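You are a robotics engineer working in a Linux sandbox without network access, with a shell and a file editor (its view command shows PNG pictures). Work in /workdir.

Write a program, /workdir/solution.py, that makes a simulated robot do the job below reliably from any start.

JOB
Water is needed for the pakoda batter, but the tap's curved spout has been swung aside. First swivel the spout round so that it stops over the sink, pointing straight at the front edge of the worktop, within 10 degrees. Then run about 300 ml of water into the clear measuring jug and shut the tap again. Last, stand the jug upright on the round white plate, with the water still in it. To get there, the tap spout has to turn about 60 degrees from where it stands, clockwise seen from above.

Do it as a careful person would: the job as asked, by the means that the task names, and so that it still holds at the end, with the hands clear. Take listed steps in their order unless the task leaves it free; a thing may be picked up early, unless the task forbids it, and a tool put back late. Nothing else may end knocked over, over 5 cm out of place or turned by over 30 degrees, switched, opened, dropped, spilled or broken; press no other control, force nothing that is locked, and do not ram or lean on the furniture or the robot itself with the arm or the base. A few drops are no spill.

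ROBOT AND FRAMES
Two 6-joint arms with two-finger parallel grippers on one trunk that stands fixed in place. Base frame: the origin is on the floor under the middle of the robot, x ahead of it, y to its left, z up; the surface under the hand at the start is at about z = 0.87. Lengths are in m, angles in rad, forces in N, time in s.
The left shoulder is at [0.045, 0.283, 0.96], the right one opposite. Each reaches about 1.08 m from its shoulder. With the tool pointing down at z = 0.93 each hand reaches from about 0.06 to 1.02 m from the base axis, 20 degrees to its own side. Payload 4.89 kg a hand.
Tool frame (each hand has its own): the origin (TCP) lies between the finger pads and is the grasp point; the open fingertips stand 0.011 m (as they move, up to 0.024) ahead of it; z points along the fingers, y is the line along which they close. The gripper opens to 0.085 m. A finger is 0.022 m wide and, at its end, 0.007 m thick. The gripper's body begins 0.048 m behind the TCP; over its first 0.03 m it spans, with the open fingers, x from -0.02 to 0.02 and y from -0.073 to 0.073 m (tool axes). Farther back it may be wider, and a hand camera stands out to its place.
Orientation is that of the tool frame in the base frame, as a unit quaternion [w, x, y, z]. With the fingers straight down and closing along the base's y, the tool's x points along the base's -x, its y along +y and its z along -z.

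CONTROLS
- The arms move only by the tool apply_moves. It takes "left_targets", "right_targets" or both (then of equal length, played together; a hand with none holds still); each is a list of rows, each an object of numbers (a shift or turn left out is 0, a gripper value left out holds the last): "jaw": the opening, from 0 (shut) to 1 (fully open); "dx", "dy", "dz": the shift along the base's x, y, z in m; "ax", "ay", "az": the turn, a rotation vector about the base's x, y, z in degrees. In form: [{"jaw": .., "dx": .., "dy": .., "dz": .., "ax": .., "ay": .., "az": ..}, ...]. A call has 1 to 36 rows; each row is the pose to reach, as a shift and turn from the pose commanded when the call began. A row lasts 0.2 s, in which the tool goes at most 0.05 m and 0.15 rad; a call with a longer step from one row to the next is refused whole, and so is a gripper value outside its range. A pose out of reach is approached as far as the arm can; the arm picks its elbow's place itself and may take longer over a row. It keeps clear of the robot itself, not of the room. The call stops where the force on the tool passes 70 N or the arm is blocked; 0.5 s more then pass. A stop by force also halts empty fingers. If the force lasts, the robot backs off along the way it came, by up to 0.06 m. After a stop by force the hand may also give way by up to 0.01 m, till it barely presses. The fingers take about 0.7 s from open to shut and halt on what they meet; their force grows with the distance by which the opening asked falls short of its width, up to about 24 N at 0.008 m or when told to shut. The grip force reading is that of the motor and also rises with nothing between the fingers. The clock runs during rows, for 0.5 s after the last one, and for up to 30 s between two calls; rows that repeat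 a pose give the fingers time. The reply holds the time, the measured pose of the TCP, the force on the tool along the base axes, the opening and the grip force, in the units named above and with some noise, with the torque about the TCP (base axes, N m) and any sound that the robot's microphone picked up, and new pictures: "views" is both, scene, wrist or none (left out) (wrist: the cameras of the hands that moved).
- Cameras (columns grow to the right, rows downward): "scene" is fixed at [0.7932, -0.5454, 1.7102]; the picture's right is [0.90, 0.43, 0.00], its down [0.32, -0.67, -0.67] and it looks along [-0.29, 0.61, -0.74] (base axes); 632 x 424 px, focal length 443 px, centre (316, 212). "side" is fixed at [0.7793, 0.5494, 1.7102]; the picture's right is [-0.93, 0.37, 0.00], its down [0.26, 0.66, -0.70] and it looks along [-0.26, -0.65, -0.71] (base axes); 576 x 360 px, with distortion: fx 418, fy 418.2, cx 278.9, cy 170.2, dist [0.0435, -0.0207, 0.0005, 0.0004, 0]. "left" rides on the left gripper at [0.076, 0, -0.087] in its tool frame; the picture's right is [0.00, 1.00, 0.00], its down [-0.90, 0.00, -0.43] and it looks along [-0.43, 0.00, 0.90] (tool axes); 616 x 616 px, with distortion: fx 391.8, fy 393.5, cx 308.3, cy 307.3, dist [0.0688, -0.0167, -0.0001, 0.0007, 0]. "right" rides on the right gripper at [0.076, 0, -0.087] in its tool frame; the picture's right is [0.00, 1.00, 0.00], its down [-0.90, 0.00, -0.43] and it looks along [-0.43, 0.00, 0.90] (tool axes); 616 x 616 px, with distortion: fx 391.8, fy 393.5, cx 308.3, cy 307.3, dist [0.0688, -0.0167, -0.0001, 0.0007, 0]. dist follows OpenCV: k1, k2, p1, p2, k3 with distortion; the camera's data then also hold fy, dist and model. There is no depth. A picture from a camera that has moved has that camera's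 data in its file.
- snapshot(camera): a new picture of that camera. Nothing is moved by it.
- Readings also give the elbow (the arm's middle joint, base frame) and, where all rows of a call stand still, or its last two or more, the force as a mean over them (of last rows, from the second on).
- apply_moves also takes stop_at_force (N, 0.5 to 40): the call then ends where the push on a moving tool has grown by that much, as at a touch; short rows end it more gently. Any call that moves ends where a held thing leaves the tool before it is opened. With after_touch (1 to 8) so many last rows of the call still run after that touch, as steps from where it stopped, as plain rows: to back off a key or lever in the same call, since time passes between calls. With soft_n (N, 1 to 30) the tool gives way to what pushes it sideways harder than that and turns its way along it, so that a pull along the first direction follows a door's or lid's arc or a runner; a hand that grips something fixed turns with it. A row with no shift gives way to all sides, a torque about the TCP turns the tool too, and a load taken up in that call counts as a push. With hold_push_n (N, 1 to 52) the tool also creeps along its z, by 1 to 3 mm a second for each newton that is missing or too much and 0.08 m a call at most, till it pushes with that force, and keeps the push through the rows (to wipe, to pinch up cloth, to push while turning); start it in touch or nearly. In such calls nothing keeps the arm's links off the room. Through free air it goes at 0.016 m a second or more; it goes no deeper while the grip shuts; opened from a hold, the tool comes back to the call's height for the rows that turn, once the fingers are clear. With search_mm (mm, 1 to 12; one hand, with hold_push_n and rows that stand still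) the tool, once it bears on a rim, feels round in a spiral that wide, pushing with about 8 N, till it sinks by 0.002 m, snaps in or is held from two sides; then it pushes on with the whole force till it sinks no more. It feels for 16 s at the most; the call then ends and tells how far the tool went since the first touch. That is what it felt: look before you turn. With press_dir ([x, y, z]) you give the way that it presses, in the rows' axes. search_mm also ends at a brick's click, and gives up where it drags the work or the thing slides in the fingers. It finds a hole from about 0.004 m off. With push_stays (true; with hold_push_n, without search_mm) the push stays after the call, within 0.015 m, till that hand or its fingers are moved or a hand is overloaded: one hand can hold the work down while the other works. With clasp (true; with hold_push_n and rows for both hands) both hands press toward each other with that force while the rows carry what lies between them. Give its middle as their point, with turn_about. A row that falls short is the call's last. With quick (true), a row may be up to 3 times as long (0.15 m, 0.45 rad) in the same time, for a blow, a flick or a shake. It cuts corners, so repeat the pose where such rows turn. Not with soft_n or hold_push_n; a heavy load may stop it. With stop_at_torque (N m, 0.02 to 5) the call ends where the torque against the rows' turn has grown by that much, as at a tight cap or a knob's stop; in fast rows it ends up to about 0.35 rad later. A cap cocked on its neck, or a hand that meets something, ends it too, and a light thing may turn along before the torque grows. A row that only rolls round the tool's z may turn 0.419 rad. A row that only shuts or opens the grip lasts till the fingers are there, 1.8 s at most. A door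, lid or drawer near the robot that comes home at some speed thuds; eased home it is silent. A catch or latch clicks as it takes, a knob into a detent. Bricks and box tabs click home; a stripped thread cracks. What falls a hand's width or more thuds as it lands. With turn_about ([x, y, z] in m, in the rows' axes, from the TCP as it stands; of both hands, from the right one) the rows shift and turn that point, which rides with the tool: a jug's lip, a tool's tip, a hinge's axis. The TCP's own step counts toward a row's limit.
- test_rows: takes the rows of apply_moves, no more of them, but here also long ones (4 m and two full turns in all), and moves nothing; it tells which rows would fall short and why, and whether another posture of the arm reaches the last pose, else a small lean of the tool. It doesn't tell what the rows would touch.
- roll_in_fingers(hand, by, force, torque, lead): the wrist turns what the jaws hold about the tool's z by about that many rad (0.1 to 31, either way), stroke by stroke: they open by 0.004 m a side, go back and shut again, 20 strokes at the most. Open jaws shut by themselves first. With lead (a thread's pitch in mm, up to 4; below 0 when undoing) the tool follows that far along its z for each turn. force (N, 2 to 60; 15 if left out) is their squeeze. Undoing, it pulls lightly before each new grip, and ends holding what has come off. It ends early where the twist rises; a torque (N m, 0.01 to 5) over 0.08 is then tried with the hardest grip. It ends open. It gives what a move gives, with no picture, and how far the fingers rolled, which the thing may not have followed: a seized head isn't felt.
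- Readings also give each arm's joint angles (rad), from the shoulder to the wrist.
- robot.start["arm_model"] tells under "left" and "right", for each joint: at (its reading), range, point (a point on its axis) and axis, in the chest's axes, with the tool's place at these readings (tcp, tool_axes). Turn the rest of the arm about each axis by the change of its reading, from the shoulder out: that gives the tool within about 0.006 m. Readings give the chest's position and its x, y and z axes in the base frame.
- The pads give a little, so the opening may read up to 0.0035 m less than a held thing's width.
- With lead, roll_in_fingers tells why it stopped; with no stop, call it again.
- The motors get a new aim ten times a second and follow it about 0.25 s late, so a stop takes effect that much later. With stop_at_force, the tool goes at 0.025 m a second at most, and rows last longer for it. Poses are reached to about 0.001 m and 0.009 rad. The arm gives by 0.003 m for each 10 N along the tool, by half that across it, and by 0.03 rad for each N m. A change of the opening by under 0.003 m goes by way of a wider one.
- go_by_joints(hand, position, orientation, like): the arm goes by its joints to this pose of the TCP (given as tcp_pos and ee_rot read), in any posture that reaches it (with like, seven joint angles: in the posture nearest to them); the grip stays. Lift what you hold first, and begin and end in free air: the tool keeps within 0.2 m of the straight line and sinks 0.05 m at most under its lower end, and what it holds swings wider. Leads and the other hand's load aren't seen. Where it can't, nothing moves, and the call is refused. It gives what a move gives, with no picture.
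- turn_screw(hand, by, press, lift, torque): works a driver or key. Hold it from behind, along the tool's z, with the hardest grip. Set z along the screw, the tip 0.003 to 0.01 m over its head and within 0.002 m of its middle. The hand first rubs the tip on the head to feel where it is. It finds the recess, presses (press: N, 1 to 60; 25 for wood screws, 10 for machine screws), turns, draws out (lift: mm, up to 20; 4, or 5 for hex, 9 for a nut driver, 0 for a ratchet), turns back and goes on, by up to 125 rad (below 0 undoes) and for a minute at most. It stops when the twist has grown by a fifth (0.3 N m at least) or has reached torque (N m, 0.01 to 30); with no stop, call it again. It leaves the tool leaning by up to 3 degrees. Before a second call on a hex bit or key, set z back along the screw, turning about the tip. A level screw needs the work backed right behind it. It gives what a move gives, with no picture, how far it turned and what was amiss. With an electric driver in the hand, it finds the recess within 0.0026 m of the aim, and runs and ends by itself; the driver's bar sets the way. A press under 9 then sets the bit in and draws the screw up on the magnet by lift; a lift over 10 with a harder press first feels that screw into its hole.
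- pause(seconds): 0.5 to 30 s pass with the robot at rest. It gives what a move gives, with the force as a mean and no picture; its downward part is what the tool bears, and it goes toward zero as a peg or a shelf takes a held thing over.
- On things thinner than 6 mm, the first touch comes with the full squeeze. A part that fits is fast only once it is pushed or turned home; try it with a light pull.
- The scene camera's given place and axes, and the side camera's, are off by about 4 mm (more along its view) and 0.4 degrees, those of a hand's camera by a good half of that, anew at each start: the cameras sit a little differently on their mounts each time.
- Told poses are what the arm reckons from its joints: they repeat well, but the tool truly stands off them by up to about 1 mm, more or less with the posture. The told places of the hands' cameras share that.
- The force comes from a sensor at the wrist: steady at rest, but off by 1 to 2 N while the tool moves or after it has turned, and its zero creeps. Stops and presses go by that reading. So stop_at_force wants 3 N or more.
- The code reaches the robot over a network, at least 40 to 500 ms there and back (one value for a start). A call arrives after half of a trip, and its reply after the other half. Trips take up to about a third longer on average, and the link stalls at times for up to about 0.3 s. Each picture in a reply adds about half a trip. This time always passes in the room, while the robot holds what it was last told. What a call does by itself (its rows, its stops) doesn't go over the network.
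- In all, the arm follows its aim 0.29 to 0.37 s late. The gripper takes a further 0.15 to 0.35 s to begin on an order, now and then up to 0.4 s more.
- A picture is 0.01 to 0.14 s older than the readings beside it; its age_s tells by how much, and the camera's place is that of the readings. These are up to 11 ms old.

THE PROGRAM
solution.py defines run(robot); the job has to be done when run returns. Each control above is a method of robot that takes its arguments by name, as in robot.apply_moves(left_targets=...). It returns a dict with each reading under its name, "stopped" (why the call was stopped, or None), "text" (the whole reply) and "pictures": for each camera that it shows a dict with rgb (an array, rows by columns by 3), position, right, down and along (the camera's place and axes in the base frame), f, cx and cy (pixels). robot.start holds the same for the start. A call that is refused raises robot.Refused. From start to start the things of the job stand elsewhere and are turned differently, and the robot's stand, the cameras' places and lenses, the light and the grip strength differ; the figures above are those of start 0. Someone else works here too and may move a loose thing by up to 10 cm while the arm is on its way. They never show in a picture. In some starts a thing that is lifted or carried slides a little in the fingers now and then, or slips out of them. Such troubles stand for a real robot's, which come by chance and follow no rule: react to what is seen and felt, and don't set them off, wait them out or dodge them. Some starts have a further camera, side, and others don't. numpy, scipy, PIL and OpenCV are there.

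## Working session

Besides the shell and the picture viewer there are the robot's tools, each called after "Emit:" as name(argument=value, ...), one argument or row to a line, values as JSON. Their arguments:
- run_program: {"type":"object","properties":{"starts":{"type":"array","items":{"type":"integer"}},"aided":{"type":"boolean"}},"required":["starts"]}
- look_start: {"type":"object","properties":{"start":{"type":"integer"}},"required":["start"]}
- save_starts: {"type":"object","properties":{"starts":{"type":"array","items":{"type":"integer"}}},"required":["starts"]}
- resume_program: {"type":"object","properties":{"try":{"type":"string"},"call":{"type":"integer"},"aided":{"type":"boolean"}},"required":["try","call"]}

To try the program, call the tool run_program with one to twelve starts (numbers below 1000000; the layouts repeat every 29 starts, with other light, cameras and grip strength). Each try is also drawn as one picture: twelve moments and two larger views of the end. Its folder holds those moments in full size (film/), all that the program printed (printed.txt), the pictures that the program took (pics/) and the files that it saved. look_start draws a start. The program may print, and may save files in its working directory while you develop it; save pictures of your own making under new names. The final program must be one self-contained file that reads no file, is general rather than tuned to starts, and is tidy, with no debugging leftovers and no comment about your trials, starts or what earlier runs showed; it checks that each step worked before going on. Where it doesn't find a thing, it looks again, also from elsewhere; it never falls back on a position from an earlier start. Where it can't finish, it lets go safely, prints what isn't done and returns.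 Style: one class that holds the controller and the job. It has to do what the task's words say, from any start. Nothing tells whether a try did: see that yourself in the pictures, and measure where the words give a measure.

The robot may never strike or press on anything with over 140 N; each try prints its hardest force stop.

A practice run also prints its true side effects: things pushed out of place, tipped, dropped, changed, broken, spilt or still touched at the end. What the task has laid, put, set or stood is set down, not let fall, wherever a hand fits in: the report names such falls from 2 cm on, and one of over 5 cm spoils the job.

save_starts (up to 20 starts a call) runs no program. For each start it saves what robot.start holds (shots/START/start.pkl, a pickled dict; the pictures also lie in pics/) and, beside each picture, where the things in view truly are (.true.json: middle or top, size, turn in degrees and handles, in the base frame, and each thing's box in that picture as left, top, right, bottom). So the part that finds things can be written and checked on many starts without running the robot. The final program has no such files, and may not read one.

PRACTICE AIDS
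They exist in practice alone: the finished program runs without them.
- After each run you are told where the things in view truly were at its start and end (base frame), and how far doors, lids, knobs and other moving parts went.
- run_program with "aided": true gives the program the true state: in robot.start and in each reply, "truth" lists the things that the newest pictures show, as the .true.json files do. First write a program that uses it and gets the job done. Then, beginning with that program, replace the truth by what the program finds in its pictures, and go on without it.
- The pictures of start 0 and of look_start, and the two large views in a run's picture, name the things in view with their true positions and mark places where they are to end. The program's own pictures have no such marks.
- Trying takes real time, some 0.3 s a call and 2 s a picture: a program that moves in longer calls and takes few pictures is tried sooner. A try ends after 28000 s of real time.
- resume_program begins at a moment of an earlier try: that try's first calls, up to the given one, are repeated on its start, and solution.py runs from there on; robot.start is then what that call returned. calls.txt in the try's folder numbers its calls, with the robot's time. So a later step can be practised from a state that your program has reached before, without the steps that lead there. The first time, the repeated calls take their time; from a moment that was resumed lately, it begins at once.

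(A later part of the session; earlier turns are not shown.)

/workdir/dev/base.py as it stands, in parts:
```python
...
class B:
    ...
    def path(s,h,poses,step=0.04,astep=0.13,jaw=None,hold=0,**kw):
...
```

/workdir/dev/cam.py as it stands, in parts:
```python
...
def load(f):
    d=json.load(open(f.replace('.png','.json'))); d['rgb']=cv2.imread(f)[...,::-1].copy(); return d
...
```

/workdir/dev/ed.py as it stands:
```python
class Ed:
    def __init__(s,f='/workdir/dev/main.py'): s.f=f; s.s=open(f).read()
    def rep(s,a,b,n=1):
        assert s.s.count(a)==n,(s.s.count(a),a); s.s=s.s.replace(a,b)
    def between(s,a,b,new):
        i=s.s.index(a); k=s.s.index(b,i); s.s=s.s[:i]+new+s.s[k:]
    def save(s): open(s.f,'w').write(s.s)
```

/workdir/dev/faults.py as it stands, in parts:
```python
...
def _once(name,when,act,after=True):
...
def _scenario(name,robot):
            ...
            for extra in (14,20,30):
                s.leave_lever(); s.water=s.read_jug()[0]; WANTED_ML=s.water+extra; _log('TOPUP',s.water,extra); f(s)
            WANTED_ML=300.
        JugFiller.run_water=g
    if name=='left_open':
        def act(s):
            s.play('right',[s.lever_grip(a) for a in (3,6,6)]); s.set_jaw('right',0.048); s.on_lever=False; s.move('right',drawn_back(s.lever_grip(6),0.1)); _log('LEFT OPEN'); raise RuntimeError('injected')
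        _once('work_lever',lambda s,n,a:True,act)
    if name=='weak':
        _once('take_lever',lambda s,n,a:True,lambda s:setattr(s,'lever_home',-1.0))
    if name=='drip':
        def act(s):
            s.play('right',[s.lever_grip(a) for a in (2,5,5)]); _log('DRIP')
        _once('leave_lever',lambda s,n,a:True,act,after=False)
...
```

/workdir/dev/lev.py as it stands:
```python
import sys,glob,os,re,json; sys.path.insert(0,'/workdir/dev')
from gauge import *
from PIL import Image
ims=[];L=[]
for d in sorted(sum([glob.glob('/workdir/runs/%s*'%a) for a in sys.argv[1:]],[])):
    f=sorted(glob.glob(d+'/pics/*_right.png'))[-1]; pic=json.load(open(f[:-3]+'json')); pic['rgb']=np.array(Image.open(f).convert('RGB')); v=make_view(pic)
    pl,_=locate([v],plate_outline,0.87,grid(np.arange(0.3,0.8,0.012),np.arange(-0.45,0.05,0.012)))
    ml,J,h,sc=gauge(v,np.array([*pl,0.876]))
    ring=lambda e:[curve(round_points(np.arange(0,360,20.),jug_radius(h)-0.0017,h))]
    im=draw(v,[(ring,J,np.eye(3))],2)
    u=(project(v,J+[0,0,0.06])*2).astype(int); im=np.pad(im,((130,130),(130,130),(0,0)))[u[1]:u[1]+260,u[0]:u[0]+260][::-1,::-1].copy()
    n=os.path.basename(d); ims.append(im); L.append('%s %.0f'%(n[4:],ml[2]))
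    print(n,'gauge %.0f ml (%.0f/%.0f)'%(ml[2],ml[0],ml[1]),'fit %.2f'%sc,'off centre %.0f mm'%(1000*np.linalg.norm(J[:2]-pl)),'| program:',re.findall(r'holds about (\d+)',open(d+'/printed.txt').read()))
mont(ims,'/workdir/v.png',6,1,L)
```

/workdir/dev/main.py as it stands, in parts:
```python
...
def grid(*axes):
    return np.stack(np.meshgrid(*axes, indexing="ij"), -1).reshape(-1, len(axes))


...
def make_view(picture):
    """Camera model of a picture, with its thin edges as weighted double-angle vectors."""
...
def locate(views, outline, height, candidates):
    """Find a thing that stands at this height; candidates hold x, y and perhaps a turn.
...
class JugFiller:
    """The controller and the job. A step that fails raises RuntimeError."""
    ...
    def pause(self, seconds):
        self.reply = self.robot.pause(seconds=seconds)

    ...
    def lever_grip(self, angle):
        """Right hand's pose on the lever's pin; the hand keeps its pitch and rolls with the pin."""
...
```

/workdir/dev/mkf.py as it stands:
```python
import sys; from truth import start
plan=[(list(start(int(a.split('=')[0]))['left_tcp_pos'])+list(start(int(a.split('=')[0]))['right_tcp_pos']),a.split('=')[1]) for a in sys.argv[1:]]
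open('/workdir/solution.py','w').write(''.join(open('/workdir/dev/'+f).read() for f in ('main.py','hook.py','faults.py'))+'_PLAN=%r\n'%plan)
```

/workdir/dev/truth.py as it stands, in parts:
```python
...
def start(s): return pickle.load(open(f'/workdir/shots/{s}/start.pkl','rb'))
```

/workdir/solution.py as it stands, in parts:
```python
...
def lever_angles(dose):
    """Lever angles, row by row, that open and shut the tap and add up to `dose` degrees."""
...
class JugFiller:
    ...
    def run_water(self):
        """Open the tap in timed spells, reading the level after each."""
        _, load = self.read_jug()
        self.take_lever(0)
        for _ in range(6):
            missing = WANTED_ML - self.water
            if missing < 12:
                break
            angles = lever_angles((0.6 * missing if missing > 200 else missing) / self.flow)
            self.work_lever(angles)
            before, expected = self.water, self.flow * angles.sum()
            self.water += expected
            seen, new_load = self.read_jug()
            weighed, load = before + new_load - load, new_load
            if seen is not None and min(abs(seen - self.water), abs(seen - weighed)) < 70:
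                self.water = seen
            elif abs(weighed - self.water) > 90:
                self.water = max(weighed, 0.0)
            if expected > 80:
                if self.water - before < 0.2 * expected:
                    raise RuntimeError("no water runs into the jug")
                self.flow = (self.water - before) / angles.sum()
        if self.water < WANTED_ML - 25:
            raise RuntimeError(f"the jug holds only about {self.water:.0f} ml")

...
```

```bash
cd /workdir/dev; timeout 500 python3 lev.py 018_
```

```text
018_start100 gauge 303 ml (304/302) fit 0.73 off centre 2 mm | program: ['302']
018_start103 gauge 313 ml (319/306) fit 0.64 off centre 3 mm | program: ['313']
018_start105 gauge 307 ml (308/306) fit 0.57 off centre 2 mm | program: ['308']
018_start109 gauge 301 ml (304/298) fit 0.61 off centre 1 mm | program: ['302']
018_start111 gauge 294 ml (294/294) fit 0.68 off centre 3 mm | program: ['302']
018_start114 gauge 313 ml (317/308) fit 0.64 off centre 5 mm | program: ['319']
018_start115 gauge 291 ml (290/292) fit 0.60 off centre 2 mm | program: ['290']
018_start116 gauge 287 ml (294/280) fit 0.71 off centre 3 mm | program: ['308']
018_start118 gauge 299 ml (296/302) fit 0.51 off centre 4 mm | program: ['300']
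018_start121 gauge 311 ml (313/310) fit 0.62 off centre 1 mm | program: ['298']
018_start122 gauge 322 ml (321/323) fit 0.66 off centre 1 mm | program: ['321']
018_start126 gauge 305 ml (306/304) fit 0.65 off centre 1 mm | program: ['302']
```

View /workdir/v.png

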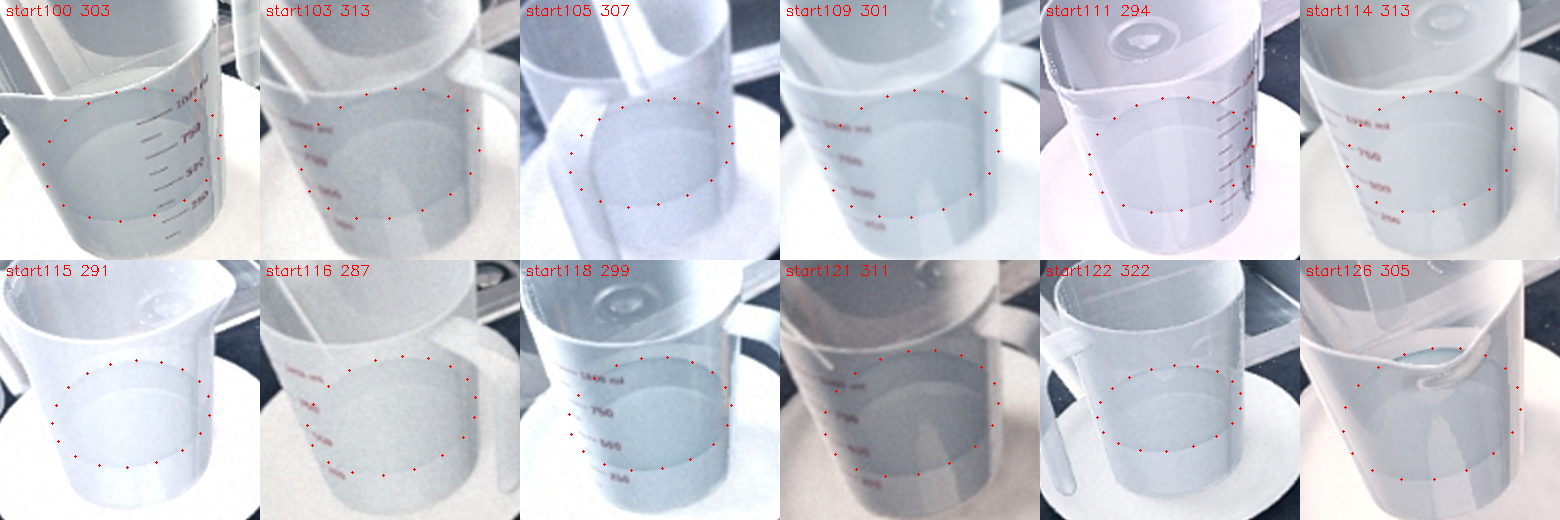

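```bash
cd /workdir/dev; python3 - <<'E'
from ed import Ed
e=Ed()
e.rep('''        """Open the tap in timed spells, reading the level after each."""''','''        """Open the tap in timed spells that aim a little short, reading the level after each."""''')
e.rep("lever_angles((0.6 * missing if missing > 200 else missing) / self.flow)","lever_angles(missing * (0.6 if missing > 200 else 0.95) / self.flow)")
e.save()
s=open('faults.py').read()
s=s.replace("    if name=='weak':","""    if name=='farside':
        _once('set_jug_down',lambda s,n,a:True,lambda s:setattr(s,'missed_bearings',[130,160,190,220]*3))
    if name=='weak':""")
open('faults.py','w').write(s)
E
python3 mkf.py 2=farside 10=farside 4=drop_sink; cd ..; python3 -c "import solution"; grep -n "while " solution.py
```

```text
412:        self.hold = None        # how the jug sits in the left hand, while it does
```

Emit:
run_program(
  starts=[2,10,4],
  aided=true,
)

```text
start 2: the program ran to its end; ended at 209 s after 123 calls; force stops 0; side effects: none; picture: runs/019_start2/film.png
truly, at the start (base frame, m): tap spout middle [0.921, 0.088, 1.142], turned to 60.0 degrees (shut 0.0, open 60.0); measuring jug middle [0.793, -0.197, 0.942], turned -102.0 degrees; side plate top [0.55, -0.21, 0.876], turned -90.0 degrees
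truly, at the end (base frame, m): tap spout middle [0.882, 0.157, 1.142], turned to -1.4 degrees (shut 0.0, open 60.0); measuring jug middle [0.554, -0.222, 0.949], turned -77.0 degrees; side plate top [0.55, -0.21, 0.876], turned -90.0 degrees; side plate middle [0.55, -0.21, 0.88], turned -90.0 degrees; used bowl middle [0.61, 0.63, 0.904], turned -90.0 degrees
truly, parts that move: tap spout turns from 0 (shut) to 60 (open) degrees: 60 at the start, -1.4 to 60 on the way, -1.4 at the end; tap lever turns from 0 (shut) to 40 (open) degrees: 0 at the start, 0 to 0.7 on the way, -0 at the end; kitchen scale tare button slides from 0 (shut) to 2 (open) mm: -0 at the start, -0 to -0 on the way, -0 at the end
scenario farside
The spout stands -1.5 degrees from straight.
The jug holds about 296 ml and the tap is shut.
The jug stands on the plate.
The spout stands -1.5 degrees from straight.
The job is done.

start 10: the program ran to its end; ended at 170 s after 111 calls; force stops 0; side effects: none; picture: runs/019_start10/film.png
truly, at the start (base frame, m): tap spout middle [0.871, 0.088, 1.142], turned to 60.0 degrees (shut 0.0, open 60.0); measuring jug middle [0.729, -0.221, 0.942], turned 91.0 degrees; side plate top [0.478, -0.219, 0.876], turned 8.0 degrees; side plate middle [0.478, -0.219, 0.88], turned 8.0 degrees
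truly, at the end (base frame, m): tap spout middle [0.832, 0.155, 1.142], turned to 0.1 degrees (shut 0.0, open 60.0); measuring jug middle [0.473, -0.205, 0.949], turned 93.0 degrees; side plate top [0.478, -0.219, 0.876], turned 8.0 degrees; side plate middle [0.478, -0.219, 0.88], turned 8.0 degrees; used bowl middle [0.56, 0.63, 0.904], turned -90.0 degrees
truly, parts that move: tap spout turns from 0 (shut) to 60 (open) degrees: 60 at the start, 0.1 to 60 on the way, 0.1 at the end; tap lever turns from 0 (shut) to 40 (open) degrees: 0 at the start, 0 to 0.1 on the way, -0 at the end; kitchen scale tare button slides from 0 (shut) to 2 (open) mm: -0 at the start, -0 to -0 on the way, -0 at the end
scenario farside
The spout stands 0.0 degrees from straight.
The jug holds about 310 ml and the tap is shut.
The jug stands on the plate.
The spout stands 0.0 degrees from straight.
The job is done.

start 4: the program ran to its end; ended at 258 s after 168 calls; force stops 0; side effects: none; picture: runs/019_start4/film.png
truly, at the start (base frame, m): tap spout middle [0.821, 0.138, 1.142], turned to 60.0 degrees (shut 0.0, open 60.0); measuring jug middle [0.696, -0.151, 0.942], turned -177.0 degrees; side plate top [0.45, -0.16, 0.876], turned -90.0 degrees; side plate middle [0.45, -0.16, 0.88], turned -90.0 degrees
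truly, at the end (base frame, m): tap spout middle [0.782, 0.204, 1.142], turned to 0.9 degrees (shut 0.0, open 60.0); measuring jug middle [0.447, -0.176, 0.949], turned -97.0 degrees; side plate middle [0.45, -0.16, 0.88], turned -90.0 degrees; used bowl middle [0.51, 0.68, 0.904], turned -90.0 degrees
truly, parts that move: tap spout turns from 0 (shut) to 60 (open) degrees: 60 at the start, 0.9 to 60 on the way, 0.9 at the end; tap lever turns from 0 (shut) to 40 (open) degrees: 0 at the start, 0 to 0 on the way, 0 at the end; kitchen scale tare button slides from 0 (shut) to 2 (open) mm: -0 at the start, -0 to -0 on the way, -0 at the end
scenario drop_sink
The spout stands 1.5 degrees from straight.
Trouble: the jug has left the fingers.
The spout stands 1.5 degrees from straight.
The jug holds about 296 ml and the tap is shut.
The jug stands on the plate.
The spout stands 1.5 degrees from straight.
The job is done.
```

```bash
cd /workdir; cp dev/main.py solution.py; for s in 2 10 4; do echo == $s; grep -h "plan_pinch\|water_in\|lever_angles\|play \|DROP" runs/019_start$s/log.txt | cut -c1-110; done
```

```text
== 2
[ 47.4] plan_pinch bearing 185 pitch 70 heading -86
[ 61.1] plan_pinch bearing 200 pitch 60 heading -72
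[ 92.2] play left stopped in row 8 (left hand): the force on the tool changed by as much as was asked; the com
[ 96.3] plan_pinch bearing 160 pitch 86 heading -110
[120.8] water_in None
[129.3] lever_angles 514 28
[139.2] water_in 197
[139.2] lever_angles 254 15
[147.7] water_in 296
[155.8] water_in 294
[162.3] water_in 294
[188.2] play left stopped in row 11 (left hand): the force on the tool changed by as much as was asked; the co
== 10
[ 41.5] plan_pinch bearing 190 pitch 70 heading -81
[ 66.7] play left stopped in row 8 (left hand): the force on the tool changed by as much as was asked; the com
[ 70.6] plan_pinch bearing 190 pitch 86 heading -80
[ 91.8] water_in None
[ 99.5] lever_angles 514 28
[108.9] water_in 156
[108.9] lever_angles 449 25
[118.5] water_in 310
[125.2] water_in 300
[131.2] water_in 298
[153.4] play left stopped in row 11 (left hand): the force on the tool changed by as much as was asked; the co
== 4
[ 42.1] plan_pinch bearing 115 pitch 86 heading 25
[ 54.1] plan_pinch bearing 80 pitch 86 heading -10
[ 84.3] water_in None
[ 92.1] lever_angles 514 28
[106.7] DROPPED
[156.9] plan_pinch bearing 165 pitch 86 heading -105
[174.5] water_in 146
[185.2] water_in 148
[192.9] lever_angles 417 23
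[201.3] water_in 276
[201.3] lever_angles 73 6
[207.1] water_in 296
[213.9] water_in 294
[219.8] water_in 294
[241.8] play left stopped in row 11 (left hand): the force on the tool changed by as much as was asked; the co
```

```bash
cd /workdir; awk '{print}' runs/017_start5/calls.txt | cut -c1-110 | grep -n "" | sed -n '1,3p;150,190p' | cut -d: -f2-; cat dev/main.py dev/hook.py > solution.py; cat >> solution.py <<'E'
_run=run
def run(robot):
    pics={}
    for c in ('scene','side','left','right'):
        try: pics.update(robot.snapshot(camera=c)['pictures'])
        except robot.Refused: pass
    last=robot.pause(seconds=0.5)
    robot.start.update(last); robot.start['pictures']=pics
    _run(robot)
E
```

```text
1 5.8 s apply_moves
2 6.1 s snapshot
3 8.3 s apply_moves
150 242.1 s apply_moves
151 242.5 s snapshot
152 243.1 s snapshot
153 243.8 s snapshot
154 244.3 s snapshot
155 246.5 s apply_moves
156 247.8 s apply_moves
157 248.2 s snapshot
158 248.8 s snapshot
159 249.4 s snapshot
160 250.0 s snapshot
161 254.5 s apply_moves
162 254.8 s snapshot
163 255.5 s snapshot
164 256.1 s snapshot
165 259.9 s apply_moves
166 260.2 s snapshot
167 261.1 s snapshot
168 262.9 s apply_moves
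169 265.0 s apply_moves
170 266.6 s apply_moves
171 268.7 s apply_moves
172 270.3 s apply_moves
173 271.7 s apply_moves
174 272.1 s snapshot
175 272.8 s snapshot
176 273.4 s snapshot
177 274.0 s snapshot
178 278.2 s apply_moves
179 278.6 s snapshot
180 279.2 s snapshot
181 279.9 s snapshot
182 283.6 s apply_moves
183 284.0 s snapshot
184 284.8 s snapshot
185 286.7 s apply_moves
186 288.7 s apply_moves
187 290.3 s apply_moves
188 292.5 s apply_moves
189 294.0 s apply_moves
190 295.4 s apply_moves
```

Emit:
resume_program(
  try="017_start5",
  call=150,
)

```text
start 5: the program ran to its end; ended at 390 s after 88 calls; force stops 0; side effects: none; picture: runs/020_start5/film.png
truly, at the start (base frame, m): tap spout middle [0.921, 0.088, 1.142], turned to 60.0 degrees (shut 0.0, open 60.0); measuring jug middle [0.785, -0.185, 0.942], turned -147.0 degrees; side plate top [0.503, -0.211, 0.876], turned 16.0 degrees; side plate middle [0.503, -0.211, 0.88], turned 16.0 degrees
truly, at the end (base frame, m): tap spout middle [0.882, 0.155, 1.142], turned to 0.0 degrees (shut 0.0, open 60.0); measuring jug middle [0.492, -0.199, 0.949], turned 131.0 degrees; side plate top [0.503, -0.211, 0.876], turned 16.0 degrees; side plate middle [0.503, -0.211, 0.88], turned 16.0 degrees; used bowl middle [0.61, 0.63, 0.904], turned -90.0 degrees
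truly, parts that move: tap spout turns from 0 (shut) to 60 (open) degrees: 60 at the start, 0 to 60 on the way, 0 at the end; tap lever turns from 0 (shut) to 40 (open) degrees: 0 at the start, 0 to 0.2 on the way, -0 at the end
The spout stands 0.0 degrees from straight.
The jug holds about 302 ml and the tap is shut.
The jug stands on the plate.
The spout stands 0.0 degrees from straight.
The job is done.
```

```bash
cd /workdir; cp dev/main.py solution.py; d=$(ls -d runs/020* | tail -1); echo $d; cut -c1-120 $d/log.txt | head -70
```

```text
runs/020_start5
[245.7] locate sink_outline 0.87 [ 0.9593  0.1534 -0.0453] [0.74 0.67 0.52 0.7 ]
[249.8] locate sink_outline 0.87 [ 0.959   0.1535 -0.1467] [0.51 0.74 0.67 0.52 0.7 ]
[253.6] best_turn spout_outline 0.0 0.59
[259.2] locate jug_body_outline 0.87 [ 0.6577 -0.0297] [0.11 0.04 0.25 0.32]
[259.2] locate jug_body_outline 0.698 [0.6377 0.1127] [0.48 0.69 0.7  0.65]
[265.3] locate jug_body_outline 0.698 [0.6376 0.1101] [0.6]
[265.3] best_turn jug_outline -96.0 0.62
[265.3] plan_pinch bearing 325 pitch 86 heading 55
[272.2] locate jug_body_outline 0.698 [0.6381 0.1114] [0.45]
[279.8] fit_in_hand [-1. -3. -4.] [-0.  0. -2.] 0.56 w 0.0042
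[282.5] fit_in_hand [ 0.  0. -1.] [ 0.  0. -0.] 0.56 w 0.0042
[282.5] fit_in_hand [-1.  0. -1.] [ 0.  0. -1.] 0.56 w 0.0042
[288.8] fit_in_hand [ 0. -1. -1.] [ 1. -0. -0.] 0.69 w 0.0042
[288.8] fit_in_hand [-0. -1. -1.] [ 1. -0. -1.] 0.69 w 0.0042
[295.0] best_turn lever_outline -1.0 0.98
[298.0] fit_in_hand [ 0.  0. -1.] [ 0. -0. -0.] 0.69 w 0.0042
[298.0] fit_in_hand [ 0.  0. -1.] [ 0. -0.  0.] 0.69 w 0.0042
[298.0] water_in None
[298.0] read_jug weight -263
[306.4] take_lever [0.08, 1.41, 0.11] 0.0122
[306.4] lever_angles 514 28
[314.1] lever_is_home True [-18.7, -0.6, -0.1] -5.0
[314.1] work_lever [-18.35, -0.55, -0.12] 0.011
[316.5] fit_in_hand [-0. -0.  0.] [0. 0. 0.] 0.68 w 0.0042
[316.5] fit_in_hand [-1.  0.  0.] [ 0.  0. -1.] 0.68 w 0.0042
[316.5] water_in 170
[316.5] read_jug weight -62
[316.5] lever_angles 374 21
[324.0] lever_is_home True [-18.2, 0.4, -0.1] -5.0
[324.0] work_lever [-17.78, 0.55, -0.06] 0.011
[326.4] fit_in_hand [-0. -0. -0.] [ 0. -0.  0.] 0.66 w 0.0042
[326.4] fit_in_hand [-0. -0. -0.] [ 0. -0.  0.] 0.66 w 0.0042
[326.4] water_in 302
[326.4] read_jug weight 24
[334.3] fit_in_hand [ 0. -0. -0.] [-0. -0. -0.] 0.67 w 0.0042
[334.3] fit_in_hand [ 0. -0. -0.] [-0. -0. -0.] 0.68 w 0.0042
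[334.3] water_in 298
[334.3] read_jug weight 33
[334.3] best_turn lever_outline -1.0 0.98
[341.4] fit_in_hand [-0. -0.  0.] [-0.  0.  0.] 0.68 w 0.0042
[341.4] fit_in_hand [-0. -0.  0.] [-0.  0.  0.] 0.68 w 0.0042
[341.4] water_in 300
[341.4] read_jug weight 38
[352.2] fit_in_hand [ 0.  1. -0.] [0. 0. 0.] 0.67 w 0.0042
[352.2] fit_in_hand [1. 0. 0.] [-0. -0.  1.] 0.67 w 0.0042
[352.2] locate plate_outline 0.87 [ 0.5016 -0.2121] [0.91 0.91 0.7 ]
[359.5] fit_in_hand [ 0. -0. -0.] [-0.  0. -0.] 0.54 w 0.0042
[359.5] fit_in_hand [-0.  0.  2.] [0. 0. 0.] 0.53 w 0.0042
[359.5] locate plate_outline 0.87 [ 0.5012 -0.2114] [0.72 0.44 0.74 0.6 ]
[367.8] play left stopped in row 9 (left hand): the force on the tool changed by as much as was asked; the commanded pos
[372.1] set_jug_down [ 0.5012 -0.2114  0.876 ] [ 0.5014 -0.2106  0.8767]
[375.6] locate plate_outline 0.87 [ 0.5011 -0.2123] [0.78 0.7  0.82 0.67]
[375.6] locate jug_body_outline 0.876 [ 0.5006 -0.2128] [0.65 0.46 0.72]
[385.4] best_turn spout_outline 0.0 0.58
[389.7] cpu 16.655188185 pictures 43
```

```bash
cd /workdir; cp dev/main.py solution.py; cp dev/main.py dev/main_v7.py; python3 - <<'E'
import ast,re
s=open('solution.py').read(); t=ast.parse(s)
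names=[n.name for n in ast.walk(t) if isinstance(n,ast.FunctionDef)]+[x.id for n in t.body if isinstance(n,ast.Assign) for x in n.targets]
print('unused:',[n for n in names if len(re.findall(r'\b'+n+r'\b',s))<2])
print('classes:',[n.name for n in t.body if isinstance(n,ast.ClassDef)], 'longest line',max(map(len,s.split('\n'))))
print([l.strip() for l in s.split('\n') if re.search(r'truth|pickle|\bopen\(|_log|dev hook|scenario',l)])
E
grep -n "#" solution.py | cut -c1-130; md5sum solution.py
```

```text
unused: ['__init__']
classes: ['JugFiller'] longest line 118
[]
18:# The robot.
26:# The sink unit, in the tap's frame: origin on the worktop under the spout's pivot, x toward the wall.
34:LEVER_STOP_FORCE = 13.0  # N, more than the lever's friction
41:FLOW_GUESS = 0.35  # ml for each degree of the lever and each row that it stays there
43:# The jug, in its own frame: origin in the middle of its foot, x toward the handle.
49:PINCHES = (90, 0.026), (80, 0.025), (70, 0.023), (60, 0.019), (50, 0.016), (42, 0.014)  # pitch, depth under the rim
56:FINE = 0.001  # tolerance at which a finished fit is judged
59:# ---------------------------------------------------------------- geometry
150:# ---------------------------------------------------------------- pictures
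204:# ---------------------------------------------------------------- outlines
205:# An outline maps eye positions (n, 3) in a thing's own frame to a list of (points, tangents).
298:# ---------------------------------------------------------------- fitting
410:        self.tap = None         # pose of the tap's frame
411:        self.plate = None       # middle of the plate's flat
412:        self.hold = None        # how the jug sits in the left hand, while it does
413:        self.missed_bearings = []  # sides of the jug on which a grip has just failed
415:        self.lever_home = -5.0  # aim that presses the lever against its stop
417:        self.water = 0.0        # ml in the jug
422:    # ------------------------------------------------------------ controller
501:    # ------------------------------------------------------------ the spout
556:    # ------------------------------------------------------------ finding the jug and the plate
606:    # ------------------------------------------------------------ holding the jug
767:    # ------------------------------------------------------------ the water
917:    # ------------------------------------------------------------ the plate
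949:    # ------------------------------------------------------------ the job
e8d6170d86b2b135b0e8fc84a6e275c9  solution.py
```

Emit:
run_program(
  starts=[205,208,204,206,210,212,214,217,220,223,226,228],
)

```text
start 205: the program ran to its end; ended at 186 s after 128 calls; force stops 0; side effects: none; picture: runs/021_start205/film.png
truly, at the start (base frame, m): tap spout middle [0.921, 0.088, 1.142], turned to 60.0 degrees (shut 0.0, open 60.0); measuring jug middle [0.793, -0.197, 0.942], turned -102.0 degrees; side plate top [0.55, -0.21, 0.876], turned -90.0 degrees
truly, at the end (base frame, m): tap spout middle [0.882, 0.157, 1.142], turned to -1.0 degrees (shut 0.0, open 60.0); measuring jug middle [0.558, -0.215, 0.949], turned -47.0 degrees; side plate middle [0.55, -0.21, 0.88], turned -90.0 degrees; used bowl middle [0.61, 0.63, 0.904], turned -90.0 degrees
truly, parts that move: tap spout turns from 0 (shut) to 60 (open) degrees: 60 at the start, -1 to 60 on the way, -1 at the end; tap lever turns from 0 (shut) to 40 (open) degrees: 0 at the start, 0 to 0.3 on the way, 0 at the end; kitchen scale tare button slides from 0 (shut) to 2 (open) mm: -0 at the start, -0 to -0 on the way, -0 at the end
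The spout stands -1.5 degrees from straight.
The jug holds about 308 ml and the tap is shut.
The jug stands on the plate.
The spout stands -1.5 degrees from straight.
The job is done.

start 208: the program ran to its end; ended at 176 s after 112 calls; force stops 0; side effects: none; picture: runs/021_start208/film.png
truly, at the start (base frame, m): tap spout middle [0.921, 0.088, 1.142], turned to 60.0 degrees (shut 0.0, open 60.0); measuring jug middle [0.785, -0.185, 0.942], turned -147.0 degrees; side plate top [0.503, -0.211, 0.876], turned 16.0 degrees
truly, at the end (base frame, m): tap spout middle [0.882, 0.154, 1.142], turned to 0.5 degrees (shut 0.0, open 60.0); measuring jug middle [0.508, -0.222, 0.949], turned -69.0 degrees; side plate top [0.503, -0.211, 0.876], turned 16.0 degrees; side plate middle [0.503, -0.211, 0.88], turned 16.0 degrees; used bowl middle [0.61, 0.63, 0.904], turned -90.0 degrees
truly, parts that move: tap spout turns from 0 (shut) to 60 (open) degrees: 60 at the start, 0.5 to 60 on the way, 0.5 at the end; tap lever turns from 0 (shut) to 40 (open) degrees: 0 at the start, 0 to 0.1 on the way, -0 at the end; kitchen scale tare button slides from 0 (shut) to 2 (open) mm: -0 at the start, -0 to -0 on the way, -0 at the end
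The spout stands 0.0 degrees from straight.
The jug holds about 300 ml and the tap is shut.
The jug stands on the plate.
The spout stands 1.5 degrees from straight.
The job is done.

start 204: the program ran to its end; ended at 161 s after 97 calls; force stops 0; side effects: none; picture: runs/021_start204/film.png
truly, at the start (base frame, m): tap spout middle [0.871, 0.088, 1.142], turned to 60.0 degrees (shut 0.0, open 60.0); measuring jug middle [0.7, -0.191, 0.942], turned 180.0 degrees; side plate top [0.487, -0.199, 0.876], turned -98.0 degrees; side plate middle [0.487, -0.199, 0.88], turned -98.0 degrees
truly, at the end (base frame, m): tap spout middle [0.832, 0.156, 1.142], turned to -0.4 degrees (shut 0.0, open 60.0); measuring jug middle [0.472, -0.204, 0.949], turned -159.0 degrees; side plate top [0.487, -0.199, 0.876], turned -98.0 degrees; side plate middle [0.487, -0.199, 0.88], turned -98.0 degrees; used bowl middle [0.56, 0.63, 0.904], turned -90.0 degrees
truly, parts that move: tap spout turns from 0 (shut) to 60 (open) degrees: 60 at the start, -0.4 to 60 on the way, -0.4 at the end; tap lever turns from 0 (shut) to 40 (open) degrees: 0 at the start, 0 to 0.2 on the way, -0 at the end; kitchen scale tare button slides from 0 (shut) to 2 (open) mm: -0 at the start, -0 to -0 on the way, -0 at the end
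The spout stands 0.0 degrees from straight.
The jug holds about 296 ml and the tap is shut.
The jug stands on the plate.
The spout stands -1.5 degrees from straight.
The job is done.

start 206: the program ran to its end; ended at 180 s after 111 calls; force stops 0; side effects: none; picture: runs/021_start206/film.png
truly, at the start (base frame, m): tap spout middle [0.821, 0.138, 1.142], turned to 60.0 degrees (shut 0.0, open 60.0); measuring jug middle [0.691, -0.183, 0.942], turned 153.0 degrees; side plate top [0.423, -0.151, 0.876], turned 87.0 degrees; side plate middle [0.423, -0.151, 0.88], turned 87.0 degrees
truly, at the end (base frame, m): tap spout middle [0.782, 0.205, 1.142], turned to 0.2 degrees (shut 0.0, open 60.0); measuring jug middle [0.408, -0.156, 0.949], turned -163.0 degrees; side plate top [0.423, -0.151, 0.876], turned 87.0 degrees; side plate middle [0.423, -0.151, 0.88], turned 87.0 degrees; used bowl middle [0.51, 0.68, 0.904], turned -90.0 degrees
truly, parts that move: tap spout turns from 0 (shut) to 60 (open) degrees: 60 at the start, 0.2 to 60 on the way, 0.2 at the end; tap lever turns from 0 (shut) to 40 (open) degrees: 0 at the start, 0 to 0.1 on the way, 0 at the end; kitchen scale tare button slides from 0 (shut) to 2 (open) mm: -0 at the start, -0 to -0 on the way, -0 at the end
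The spout stands 0.0 degrees from straight.
The jug holds about 294 ml and the tap is shut.
The jug stands on the plate.
The spout stands 0.0 degrees from straight.
The job is done.

start 210: the program ran to its end; ended at 188 s after 98 calls; force stops 0; side effects: none; picture: runs/021_start210/film.png
truly, at the start (base frame, m): tap spout middle [0.871, 0.088, 1.142], turned to 60.0 degrees (shut 0.0, open 60.0); measuring jug middle [0.722, -0.187, 0.942], turned 1.0 degrees; side plate top [0.5, -0.21, 0.876], turned -90.0 degrees; side plate middle [0.5, -0.21, 0.88], turned -90.0 degrees
truly, at the end (base frame, m): tap spout middle [0.832, 0.156, 1.142], turned to -0.5 degrees (shut 0.0, open 60.0); measuring jug middle [0.512, -0.205, 0.949], turned 18.0 degrees; side plate top [0.5, -0.21, 0.876], turned -90.0 degrees; side plate middle [0.5, -0.21, 0.88], turned -90.0 degrees; used bowl middle [0.56, 0.63, 0.904], turned -90.0 degrees
truly, parts that move: tap spout turns from 0 (shut) to 60 (open) degrees: 60 at the start, -0.5 to 60 on the way, -0.5 at the end; tap lever turns from 0 (shut) to 40 (open) degrees: 0 at the start, 0 to 0.4 on the way, 0 at the end; kitchen scale tare button slides from 0 (shut) to 2 (open) mm: -0 at the start, -0 to -0 on the way, -0 at the end
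The spout stands 0.0 degrees from straight.
The jug holds about 294 ml and the tap is shut.
The jug stands on the plate.
The spout stands 0.0 degrees from straight.
The job is done.

start 212: the program ran to its end; ended at 197 s after 103 calls; force stops 0; side effects: none; picture: runs/021_start212/film.png
truly, at the start (base frame, m): tap spout middle [0.821, 0.138, 1.142], turned to 60.0 degrees (shut 0.0, open 60.0); measuring jug middle [0.688, -0.158, 0.942], turned 96.0 degrees; side plate top [0.45, -0.16, 0.876], turned -90.0 degrees; side plate middle [0.45, -0.16, 0.88], turned -90.0 degrees; lid middle [0.84, -0.15, 1.109], turned -90.0 degrees; bottle of washing-up liquid middle [0.84, -0.15, 0.994], turned -90.0 degrees
truly, at the end (base frame, m): tap spout middle [0.782, 0.204, 1.142], turned to 0.8 degrees (shut 0.0, open 60.0); measuring jug middle [0.442, -0.145, 0.949], turned 116.0 degrees; side plate middle [0.45, -0.16, 0.88], turned -90.0 degrees; used bowl middle [0.51, 0.68, 0.904], turned -90.0 degrees
truly, parts that move: tap spout turns from 0 (shut) to 60 (open) degrees: 60 at the start, 0.8 to 60 on the way, 0.8 at the end; tap lever turns from 0 (shut) to 40 (open) degrees: 0 at the start, 0 to 0 on the way, -0 at the end; kitchen scale tare button slides from 0 (shut) to 2 (open) mm: -0 at the start, -0 to -0 on the way, -0 at the end
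The spout stands 1.5 degrees from straight.
The jug holds about 296 ml and the tap is shut.
The jug stands on the plate.
The spout stands 1.5 degrees from straight.
The job is done.

start 214: the program ran to its end; ended at 195 s after 105 calls; force stops 0; side effects: none; picture: runs/021_start214/film.png
truly, at the start (base frame, m): tap spout middle [0.871, 0.138, 1.142], turned to 60.0 degrees (shut 0.0, open 60.0); measuring jug middle [0.743, -0.154, 0.942], turned -75.0 degrees; side plate top [0.529, -0.16, 0.876], turned -5.0 degrees; side plate middle [0.529, -0.16, 0.88], turned -5.0 degrees; lid middle [0.89, -0.15, 1.109], turned -90.0 degrees
truly, at the end (base frame, m): tap spout middle [0.832, 0.205, 1.142], turned to 0.3 degrees (shut 0.0, open 60.0); measuring jug middle [0.536, -0.183, 0.949], turned -48.0 degrees; side plate top [0.526, -0.17, 0.876], turned -9.0 degrees; used bowl middle [0.56, 0.68, 0.904], turned -90.0 degrees; side plate middle [0.526, -0.17, 0.88], turned -9.0 degrees
truly, parts that move: tap spout turns from 0 (shut) to 60 (open) degrees: 60 at the start, 0.3 to 60 on the way, 0.3 at the end; tap lever turns from 0 (shut) to 40 (open) degrees: 0 at the start, 0 to 0 on the way, -0 at the end; kitchen scale tare button slides from 0 (shut) to 2 (open) mm: -0 at the start, -0 to -0 on the way, -0 at the end
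The spout stands 1.5 degrees from straight.
The jug holds about 310 ml and the tap is shut.
The jug stands on the plate.
The spout stands 1.5 degrees from straight.
The job is done.

start 217: the program ran to its end; ended at 183 s after 97 calls; force stops 0; side effects: none; picture: runs/021_start217/film.png
truly, at the start (base frame, m): tap spout middle [0.871, 0.138, 1.142], turned to 60.0 degrees (shut 0.0, open 60.0); measuring jug middle [0.687, -0.161, 0.942], turned -100.0 degrees; side plate top [0.5, -0.16, 0.876], turned -90.0 degrees
truly, at the end (base frame, m): tap spout middle [0.832, 0.205, 1.142], turned to 0.2 degrees (shut 0.0, open 60.0); measuring jug middle [0.497, -0.177, 0.949], turned -92.0 degrees; side plate top [0.5, -0.16, 0.876], turned -90.0 degrees; used bowl middle [0.56, 0.68, 0.904], turned -90.0 degrees; side plate middle [0.5, -0.16, 0.88], turned -90.0 degrees
truly, parts that move: tap spout turns from 0 (shut) to 60 (open) degrees: 60 at the start, 0.2 to 60 on the way, 0.2 at the end; tap lever turns from 0 (shut) to 40 (open) degrees: 0 at the start, 0 to 0.1 on the way, -0 at the end; kitchen scale tare button slides from 0 (shut) to 2 (open) mm: -0 at the start, -0 to -0 on the way, -0 at the end
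The spout stands 0.0 degrees from straight.
The jug holds about 296 ml and the tap is shut.
The jug stands on the plate.
The spout stands 0.0 degrees from straight.
The job is done.

start 220: the program ran to its end; ended at 155 s after 97 calls; force stops 0; side effects: none; picture: runs/021_start220/film.png
truly, at the start (base frame, m): tap spout middle [0.871, 0.138, 1.142], turned to 60.0 degrees (shut 0.0, open 60.0); measuring jug middle [0.698, -0.161, 0.942], turned 4.0 degrees; side plate top [0.469, -0.155, 0.876], turned -89.0 degrees
truly, at the end (base frame, m): tap spout middle [0.832, 0.205, 1.142], turned to -0.0 degrees (shut 0.0, open 60.0); measuring jug middle [0.48, -0.144, 0.949], turned 40.0 degrees; side plate top [0.469, -0.155, 0.876], turned -89.0 degrees; used bowl middle [0.56, 0.68, 0.904], turned -90.0 degrees; side plate middle [0.469, -0.155, 0.88], turned -89.0 degrees
truly, parts that move: tap spout turns from 0 (shut) to 60 (open) degrees: 60 at the start, -0 to 60 on the way, -0 at the end; tap lever turns from 0 (shut) to 40 (open) degrees: 0 at the start, 0 to 0.1 on the way, 0 at the end; kitchen scale tare button slides from 0 (shut) to 2 (open) mm: -0 at the start, -0 to -0 on the way, -0 at the end
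The spout stands 0.0 degrees from straight.
The jug holds about 290 ml and the tap is shut.
The jug stands on the plate.
The spout stands 0.0 degrees from straight.
The job is done.

start 223: the program ran to its end; ended at 144 s after 100 calls; force stops 0; side effects: none; picture: runs/021_start223/film.png
truly, at the start (base frame, m): tap spout middle [0.821, 0.088, 1.142], turned to 60.0 degrees (shut 0.0, open 60.0); measuring jug middle [0.685, -0.196, 0.942], turned -141.0 degrees; side plate top [0.416, -0.203, 0.876], turned -82.0 degrees; side plate middle [0.416, -0.203, 0.88], turned -82.0 degrees
truly, at the end (base frame, m): tap spout middle [0.782, 0.155, 1.142], turned to 0.6 degrees (shut 0.0, open 60.0); measuring jug middle [0.402, -0.216, 0.949], turned -135.0 degrees; side plate top [0.416, -0.203, 0.876], turned -82.0 degrees; side plate middle [0.416, -0.203, 0.88], turned -82.0 degrees; used bowl middle [0.51, 0.63, 0.904], turned -90.0 degrees
truly, parts that move: tap spout turns from 0 (shut) to 60 (open) degrees: 60 at the start, 0.6 to 60 on the way, 0.6 at the end; tap lever turns from 0 (shut) to 40 (open) degrees: 0 at the start, 0 to 0.1 on the way, 0 at the end; kitchen scale tare button slides from 0 (shut) to 2 (open) mm: -0 at the start, -0 to -0 on the way, -0 at the end
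The spout stands 0.0 degrees from straight.
The jug holds about 290 ml and the tap is shut.
The jug stands on the plate.
The spout stands 0.0 degrees from straight.
The job is done.

start 226: the program ran to its end; ended at 177 s after 97 calls; force stops 0; side effects: none; picture: runs/021_start226/film.png
truly, at the start (base frame, m): tap spout middle [0.871, 0.138, 1.142], turned to 60.0 degrees (shut 0.0, open 60.0); measuring jug middle [0.72, -0.184, 0.942], turned -90.0 degrees; side plate top [0.521, -0.161, 0.876], turned -85.0 degrees; side plate middle [0.521, -0.161, 0.88], turned -85.0 degrees
truly, at the end (base frame, m): tap spout middle [0.832, 0.205, 1.142], turned to -0.2 degrees (shut 0.0, open 60.0); measuring jug middle [0.531, -0.174, 0.949], turned -55.0 degrees; side plate top [0.521, -0.161, 0.876], turned -85.0 degrees; used bowl middle [0.56, 0.68, 0.904], turned -90.0 degrees; side plate middle [0.521, -0.161, 0.88], turned -85.0 degrees
truly, parts that move: tap spout turns from 0 (shut) to 60 (open) degrees: 60 at the start, -0.2 to 60 on the way, -0.2 at the end; tap lever turns from 0 (shut) to 40 (open) degrees: 0 at the start, 0 to 0.1 on the way, 0 at the end; kitchen scale tare button slides from 0 (shut) to 2 (open) mm: -0 at the start, -0 to -0 on the way, -0 at the end
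The spout stands 0.0 degrees from straight.
The jug holds about 294 ml and the tap is shut.
The jug stands on the plate.
The spout stands 0.0 degrees from straight.
The job is done.

start 228: the program ran to its end; ended at 252 s after 154 calls; force stops 0; side effects: none; picture: runs/021_start228/film.png
truly, at the start (base frame, m): tap spout middle [0.821, 0.188, 1.142], turned to 60.0 degrees (shut 0.0, open 60.0); measuring jug middle [0.672, -0.149, 0.942], turned 174.0 degrees; side plate top [0.45, -0.11, 0.876], turned -90.0 degrees
truly, at the end (base frame, m): tap spout middle [0.782, 0.257, 1.142], turned to -1.1 degrees (shut 0.0, open 60.0); measuring jug middle [0.44, -0.124, 0.949], turned -117.0 degrees; used bowl middle [0.51, 0.73, 0.904], turned -90.0 degrees
truly, parts that move: tap spout turns from 0 (shut) to 60 (open) degrees: 60 at the start, -1.1 to 60 on the way, -1.1 at the end; tap lever turns from 0 (shut) to 40 (open) degrees: 0 at the start, 0 to 0.7 on the way, -0 at the end; kitchen scale tare button slides from 0 (shut) to 2 (open) mm: -0 at the start, -0 to -0 on the way, -0 at the end
The spout stands -1.5 degrees from straight.
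Trouble: row 1 steps farther than a row can; nothing moved.
The spout stands -1.5 degrees from straight.
The jug holds about 294 ml and the tap is shut.
The jug stands on the plate.
The spout stands -1.5 degrees from straight.
The job is done.
```

```bash
cd /workdir/dev; timeout 500 python3 lev.py 021_
```

```text
021_start204 gauge 298 ml (300/296) fit 0.78 off centre 2 mm | program: ['296']
021_start205 gauge 304 ml (308/300) fit 0.71 off centre 6 mm | program: ['308']
021_start206 gauge 299 ml (300/298) fit 0.70 off centre 1 mm | program: ['294']
021_start208 gauge 287 ml (292/282) fit 0.74 off centre 1 mm | program: ['300']
021_start210 gauge 302 ml (306/298) fit 0.51 off centre 2 mm | program: ['294']
021_start212 gauge 300 ml (294/306) fit 0.72 off centre 5 mm | program: ['296']
021_start214 gauge 319 ml (327/310) fit 0.70 off centre 2 mm | program: ['310']
021_start217 gauge 306 ml (315/298) fit 0.67 off centre 4 mm | program: ['296']
021_start220 gauge 293 ml (296/290) fit 0.63 off centre 3 mm | program: ['290']
021_start223 gauge 291 ml (302/280) fit 0.55 off centre 6 mm | program: ['290']
021_start226 gauge 298 ml (304/292) fit 0.67 off centre 2 mm | program: ['294']
021_start228 gauge 288 ml (286/290) fit 0.65 off centre 7 mm | program: ['294']
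```

View /workdir/v.png

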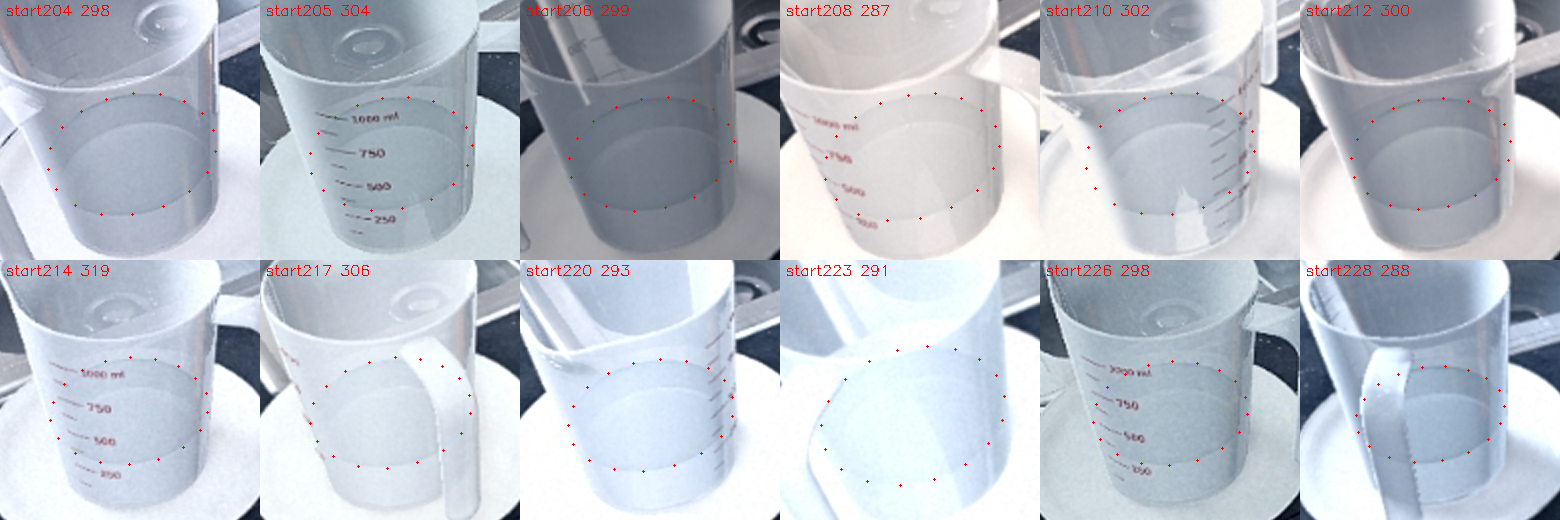

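```bash
cd /workdir/dev; cat > t26.py <<'E'
import sys,glob,json,os; sys.path.insert(0,'/workdir/dev')
from main import *
from PIL import Image
d='/workdir/runs/021_start214'
for f in sorted(glob.glob(d+'/pics/*_scene.png')):
    pic=json.load(open(f[:-3]+'json')); pic['rgb']=np.array(Image.open(f).convert('RGB')); v=make_view(pic)
    p,s=locate([v],plate_outline,0.87,grid(np.arange(0.45,0.6,0.012),np.arange(-0.25,-0.05,0.012)))
    j,t=locate([v],jug_body_outline,0.87,grid(np.arange(0.45,0.85,0.012),np.arange(-0.3,-0.03,0.012)))
    print(os.path.basename(f),'plate',p.round(3),s.round(2),'jug',j.round(3),t.round(2))
class R: start={'pictures':{}, 'left_ee_rot':[0,0,1,0],'right_ee_rot':[0,0,1,0],'left_tcp_pos':[0,0,0],'right_tcp_pos':[0,0,0]}
j=JugFiller(R); j.tap=(np.array([0.86,0.255,0.87]),np.eye(3))
for a,b in ((0,7),(-5,7),(-7,7),(-9,7),(-9,0),(7,14),(14,20)):
    A,B=j.lever_grip(a),j.lever_grip(b); print(a,b,'step %.3f m %.3f rad'%(np.linalg.norm(A[0]-B[0]),Rotation.from_matrix(A[1]@B[1].T).magnitude()))
E
timeout 300 python3 t26.py; ls ../runs/021_start214/pics | grep png | tr '\n' ' '; echo; sed -n '48,80p' ../runs/021_start228/calls.txt | tr '\n' ';'
```

```text
000_scene.png plate [ 0.536 -0.153] [0.95] jug [ 0.745 -0.132] [0.85]
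009_scene.png plate [ 0.536 -0.153] [0.94] jug [ 0.745 -0.132] [0.85]
023_scene.png plate [ 0.536 -0.153] [0.61] jug [ 0.745 -0.132] [0.85]
030_scene.png plate [ 0.536 -0.153] [0.94] jug [ 0.745 -0.132] [0.84]
036_scene.png plate [ 0.536 -0.153] [0.95] jug [ 0.745 -0.132] [0.84]
091_scene.png plate [ 0.536 -0.153] [0.47] jug [ 0.584 -0.163] [0.3]
097_scene.png plate [ 0.533 -0.163] [0.8] jug [ 0.53  -0.171] [0.28]
103_scene.png plate [ 0.533 -0.163] [0.78] jug [ 0.523 -0.183] [0.28]
114_scene.png plate [ 0.533 -0.163] [0.81] jug [ 0.532 -0.171] [0.56]
118_scene.png plate [ 0.533 -0.163] [0.8] jug [ 0.532 -0.171] [0.58]
123_scene.png plate [ 0.533 -0.163] [0.8] jug [ 0.532 -0.171] [0.67]
0 7 step 0.010 m 0.082 rad
-5 7 step 0.018 m 0.135 rad
-7 7 step 0.021 m 0.155 rad
-9 7 step 0.024 m 0.174 rad
-9 0 step 0.013 m 0.092 rad
7 14 step 0.010 m 0.095 rad
14 20 step 0.009 m 0.095 rad
000_left.png 000_right.png 000_scene.png 000_side.png 003_left.png 007_left.png 008_right.png 009_scene.png 010_side.png 020_left.png 022_right.png 023_scene.png 024_side.png 028_right.png 029_left.png 030_scene.png 031_side.png 034_left.png 035_right.png 036_scene.png 038_left.png 044_left.png 046_left.png 049_left.png 051_left.png 054_left.png 056_left.png 059_right.png 061_left.png 069_left.png 074_left.png 079_left.png 080_right.png 084_left.png 089_left.png 090_right.png 091_scene.png 092_side.png 094_left.png 095_right.png 096_left.png 097_scene.png 098_side.png 100_left.png 101_right.png 102_left.png 103_scene.png 104_side.png 112_right.png 113_left.png 114_scene.png 115_side.png 116_right.png 117_left.png 118_scene.png 121_left.png 122_right.png 123_scene.png 124_side.png 
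48 80.4 s snapshot;49 86.1 s apply_moves;50 88.1 s apply_moves;51 88.3 s test_rows;52 95.5 s apply_moves;53 97.0 s apply_moves;54 98.4 s apply_moves;55 100.6 s pause;56 100.8 s snapshot;57 101.5 s test_rows;58 103.1 s apply_moves;59 105.6 s apply_moves;60 107.2 s apply_moves;61 109.2 s apply_moves;62 112.3 s apply_moves;63 114.4 s apply_moves;64 116.4 s apply_moves;65 119.0 s apply_moves;66 121.3 s apply_moves;67 121.4 s snapshot;68 126.5 s apply_moves;69 128.8 s apply_moves;70 130.4 s apply_moves;71 133.3 s apply_moves;72 134.9 s apply_moves;73 135.1 s snapshot;74 137.2 s apply_moves;75 141.1 s apply_moves;76 145.1 s apply_moves;77 145.3 s snapshot;78 145.6 s snapshot;79 145.9 s snapshot;80 146.2 s snapshot;
```

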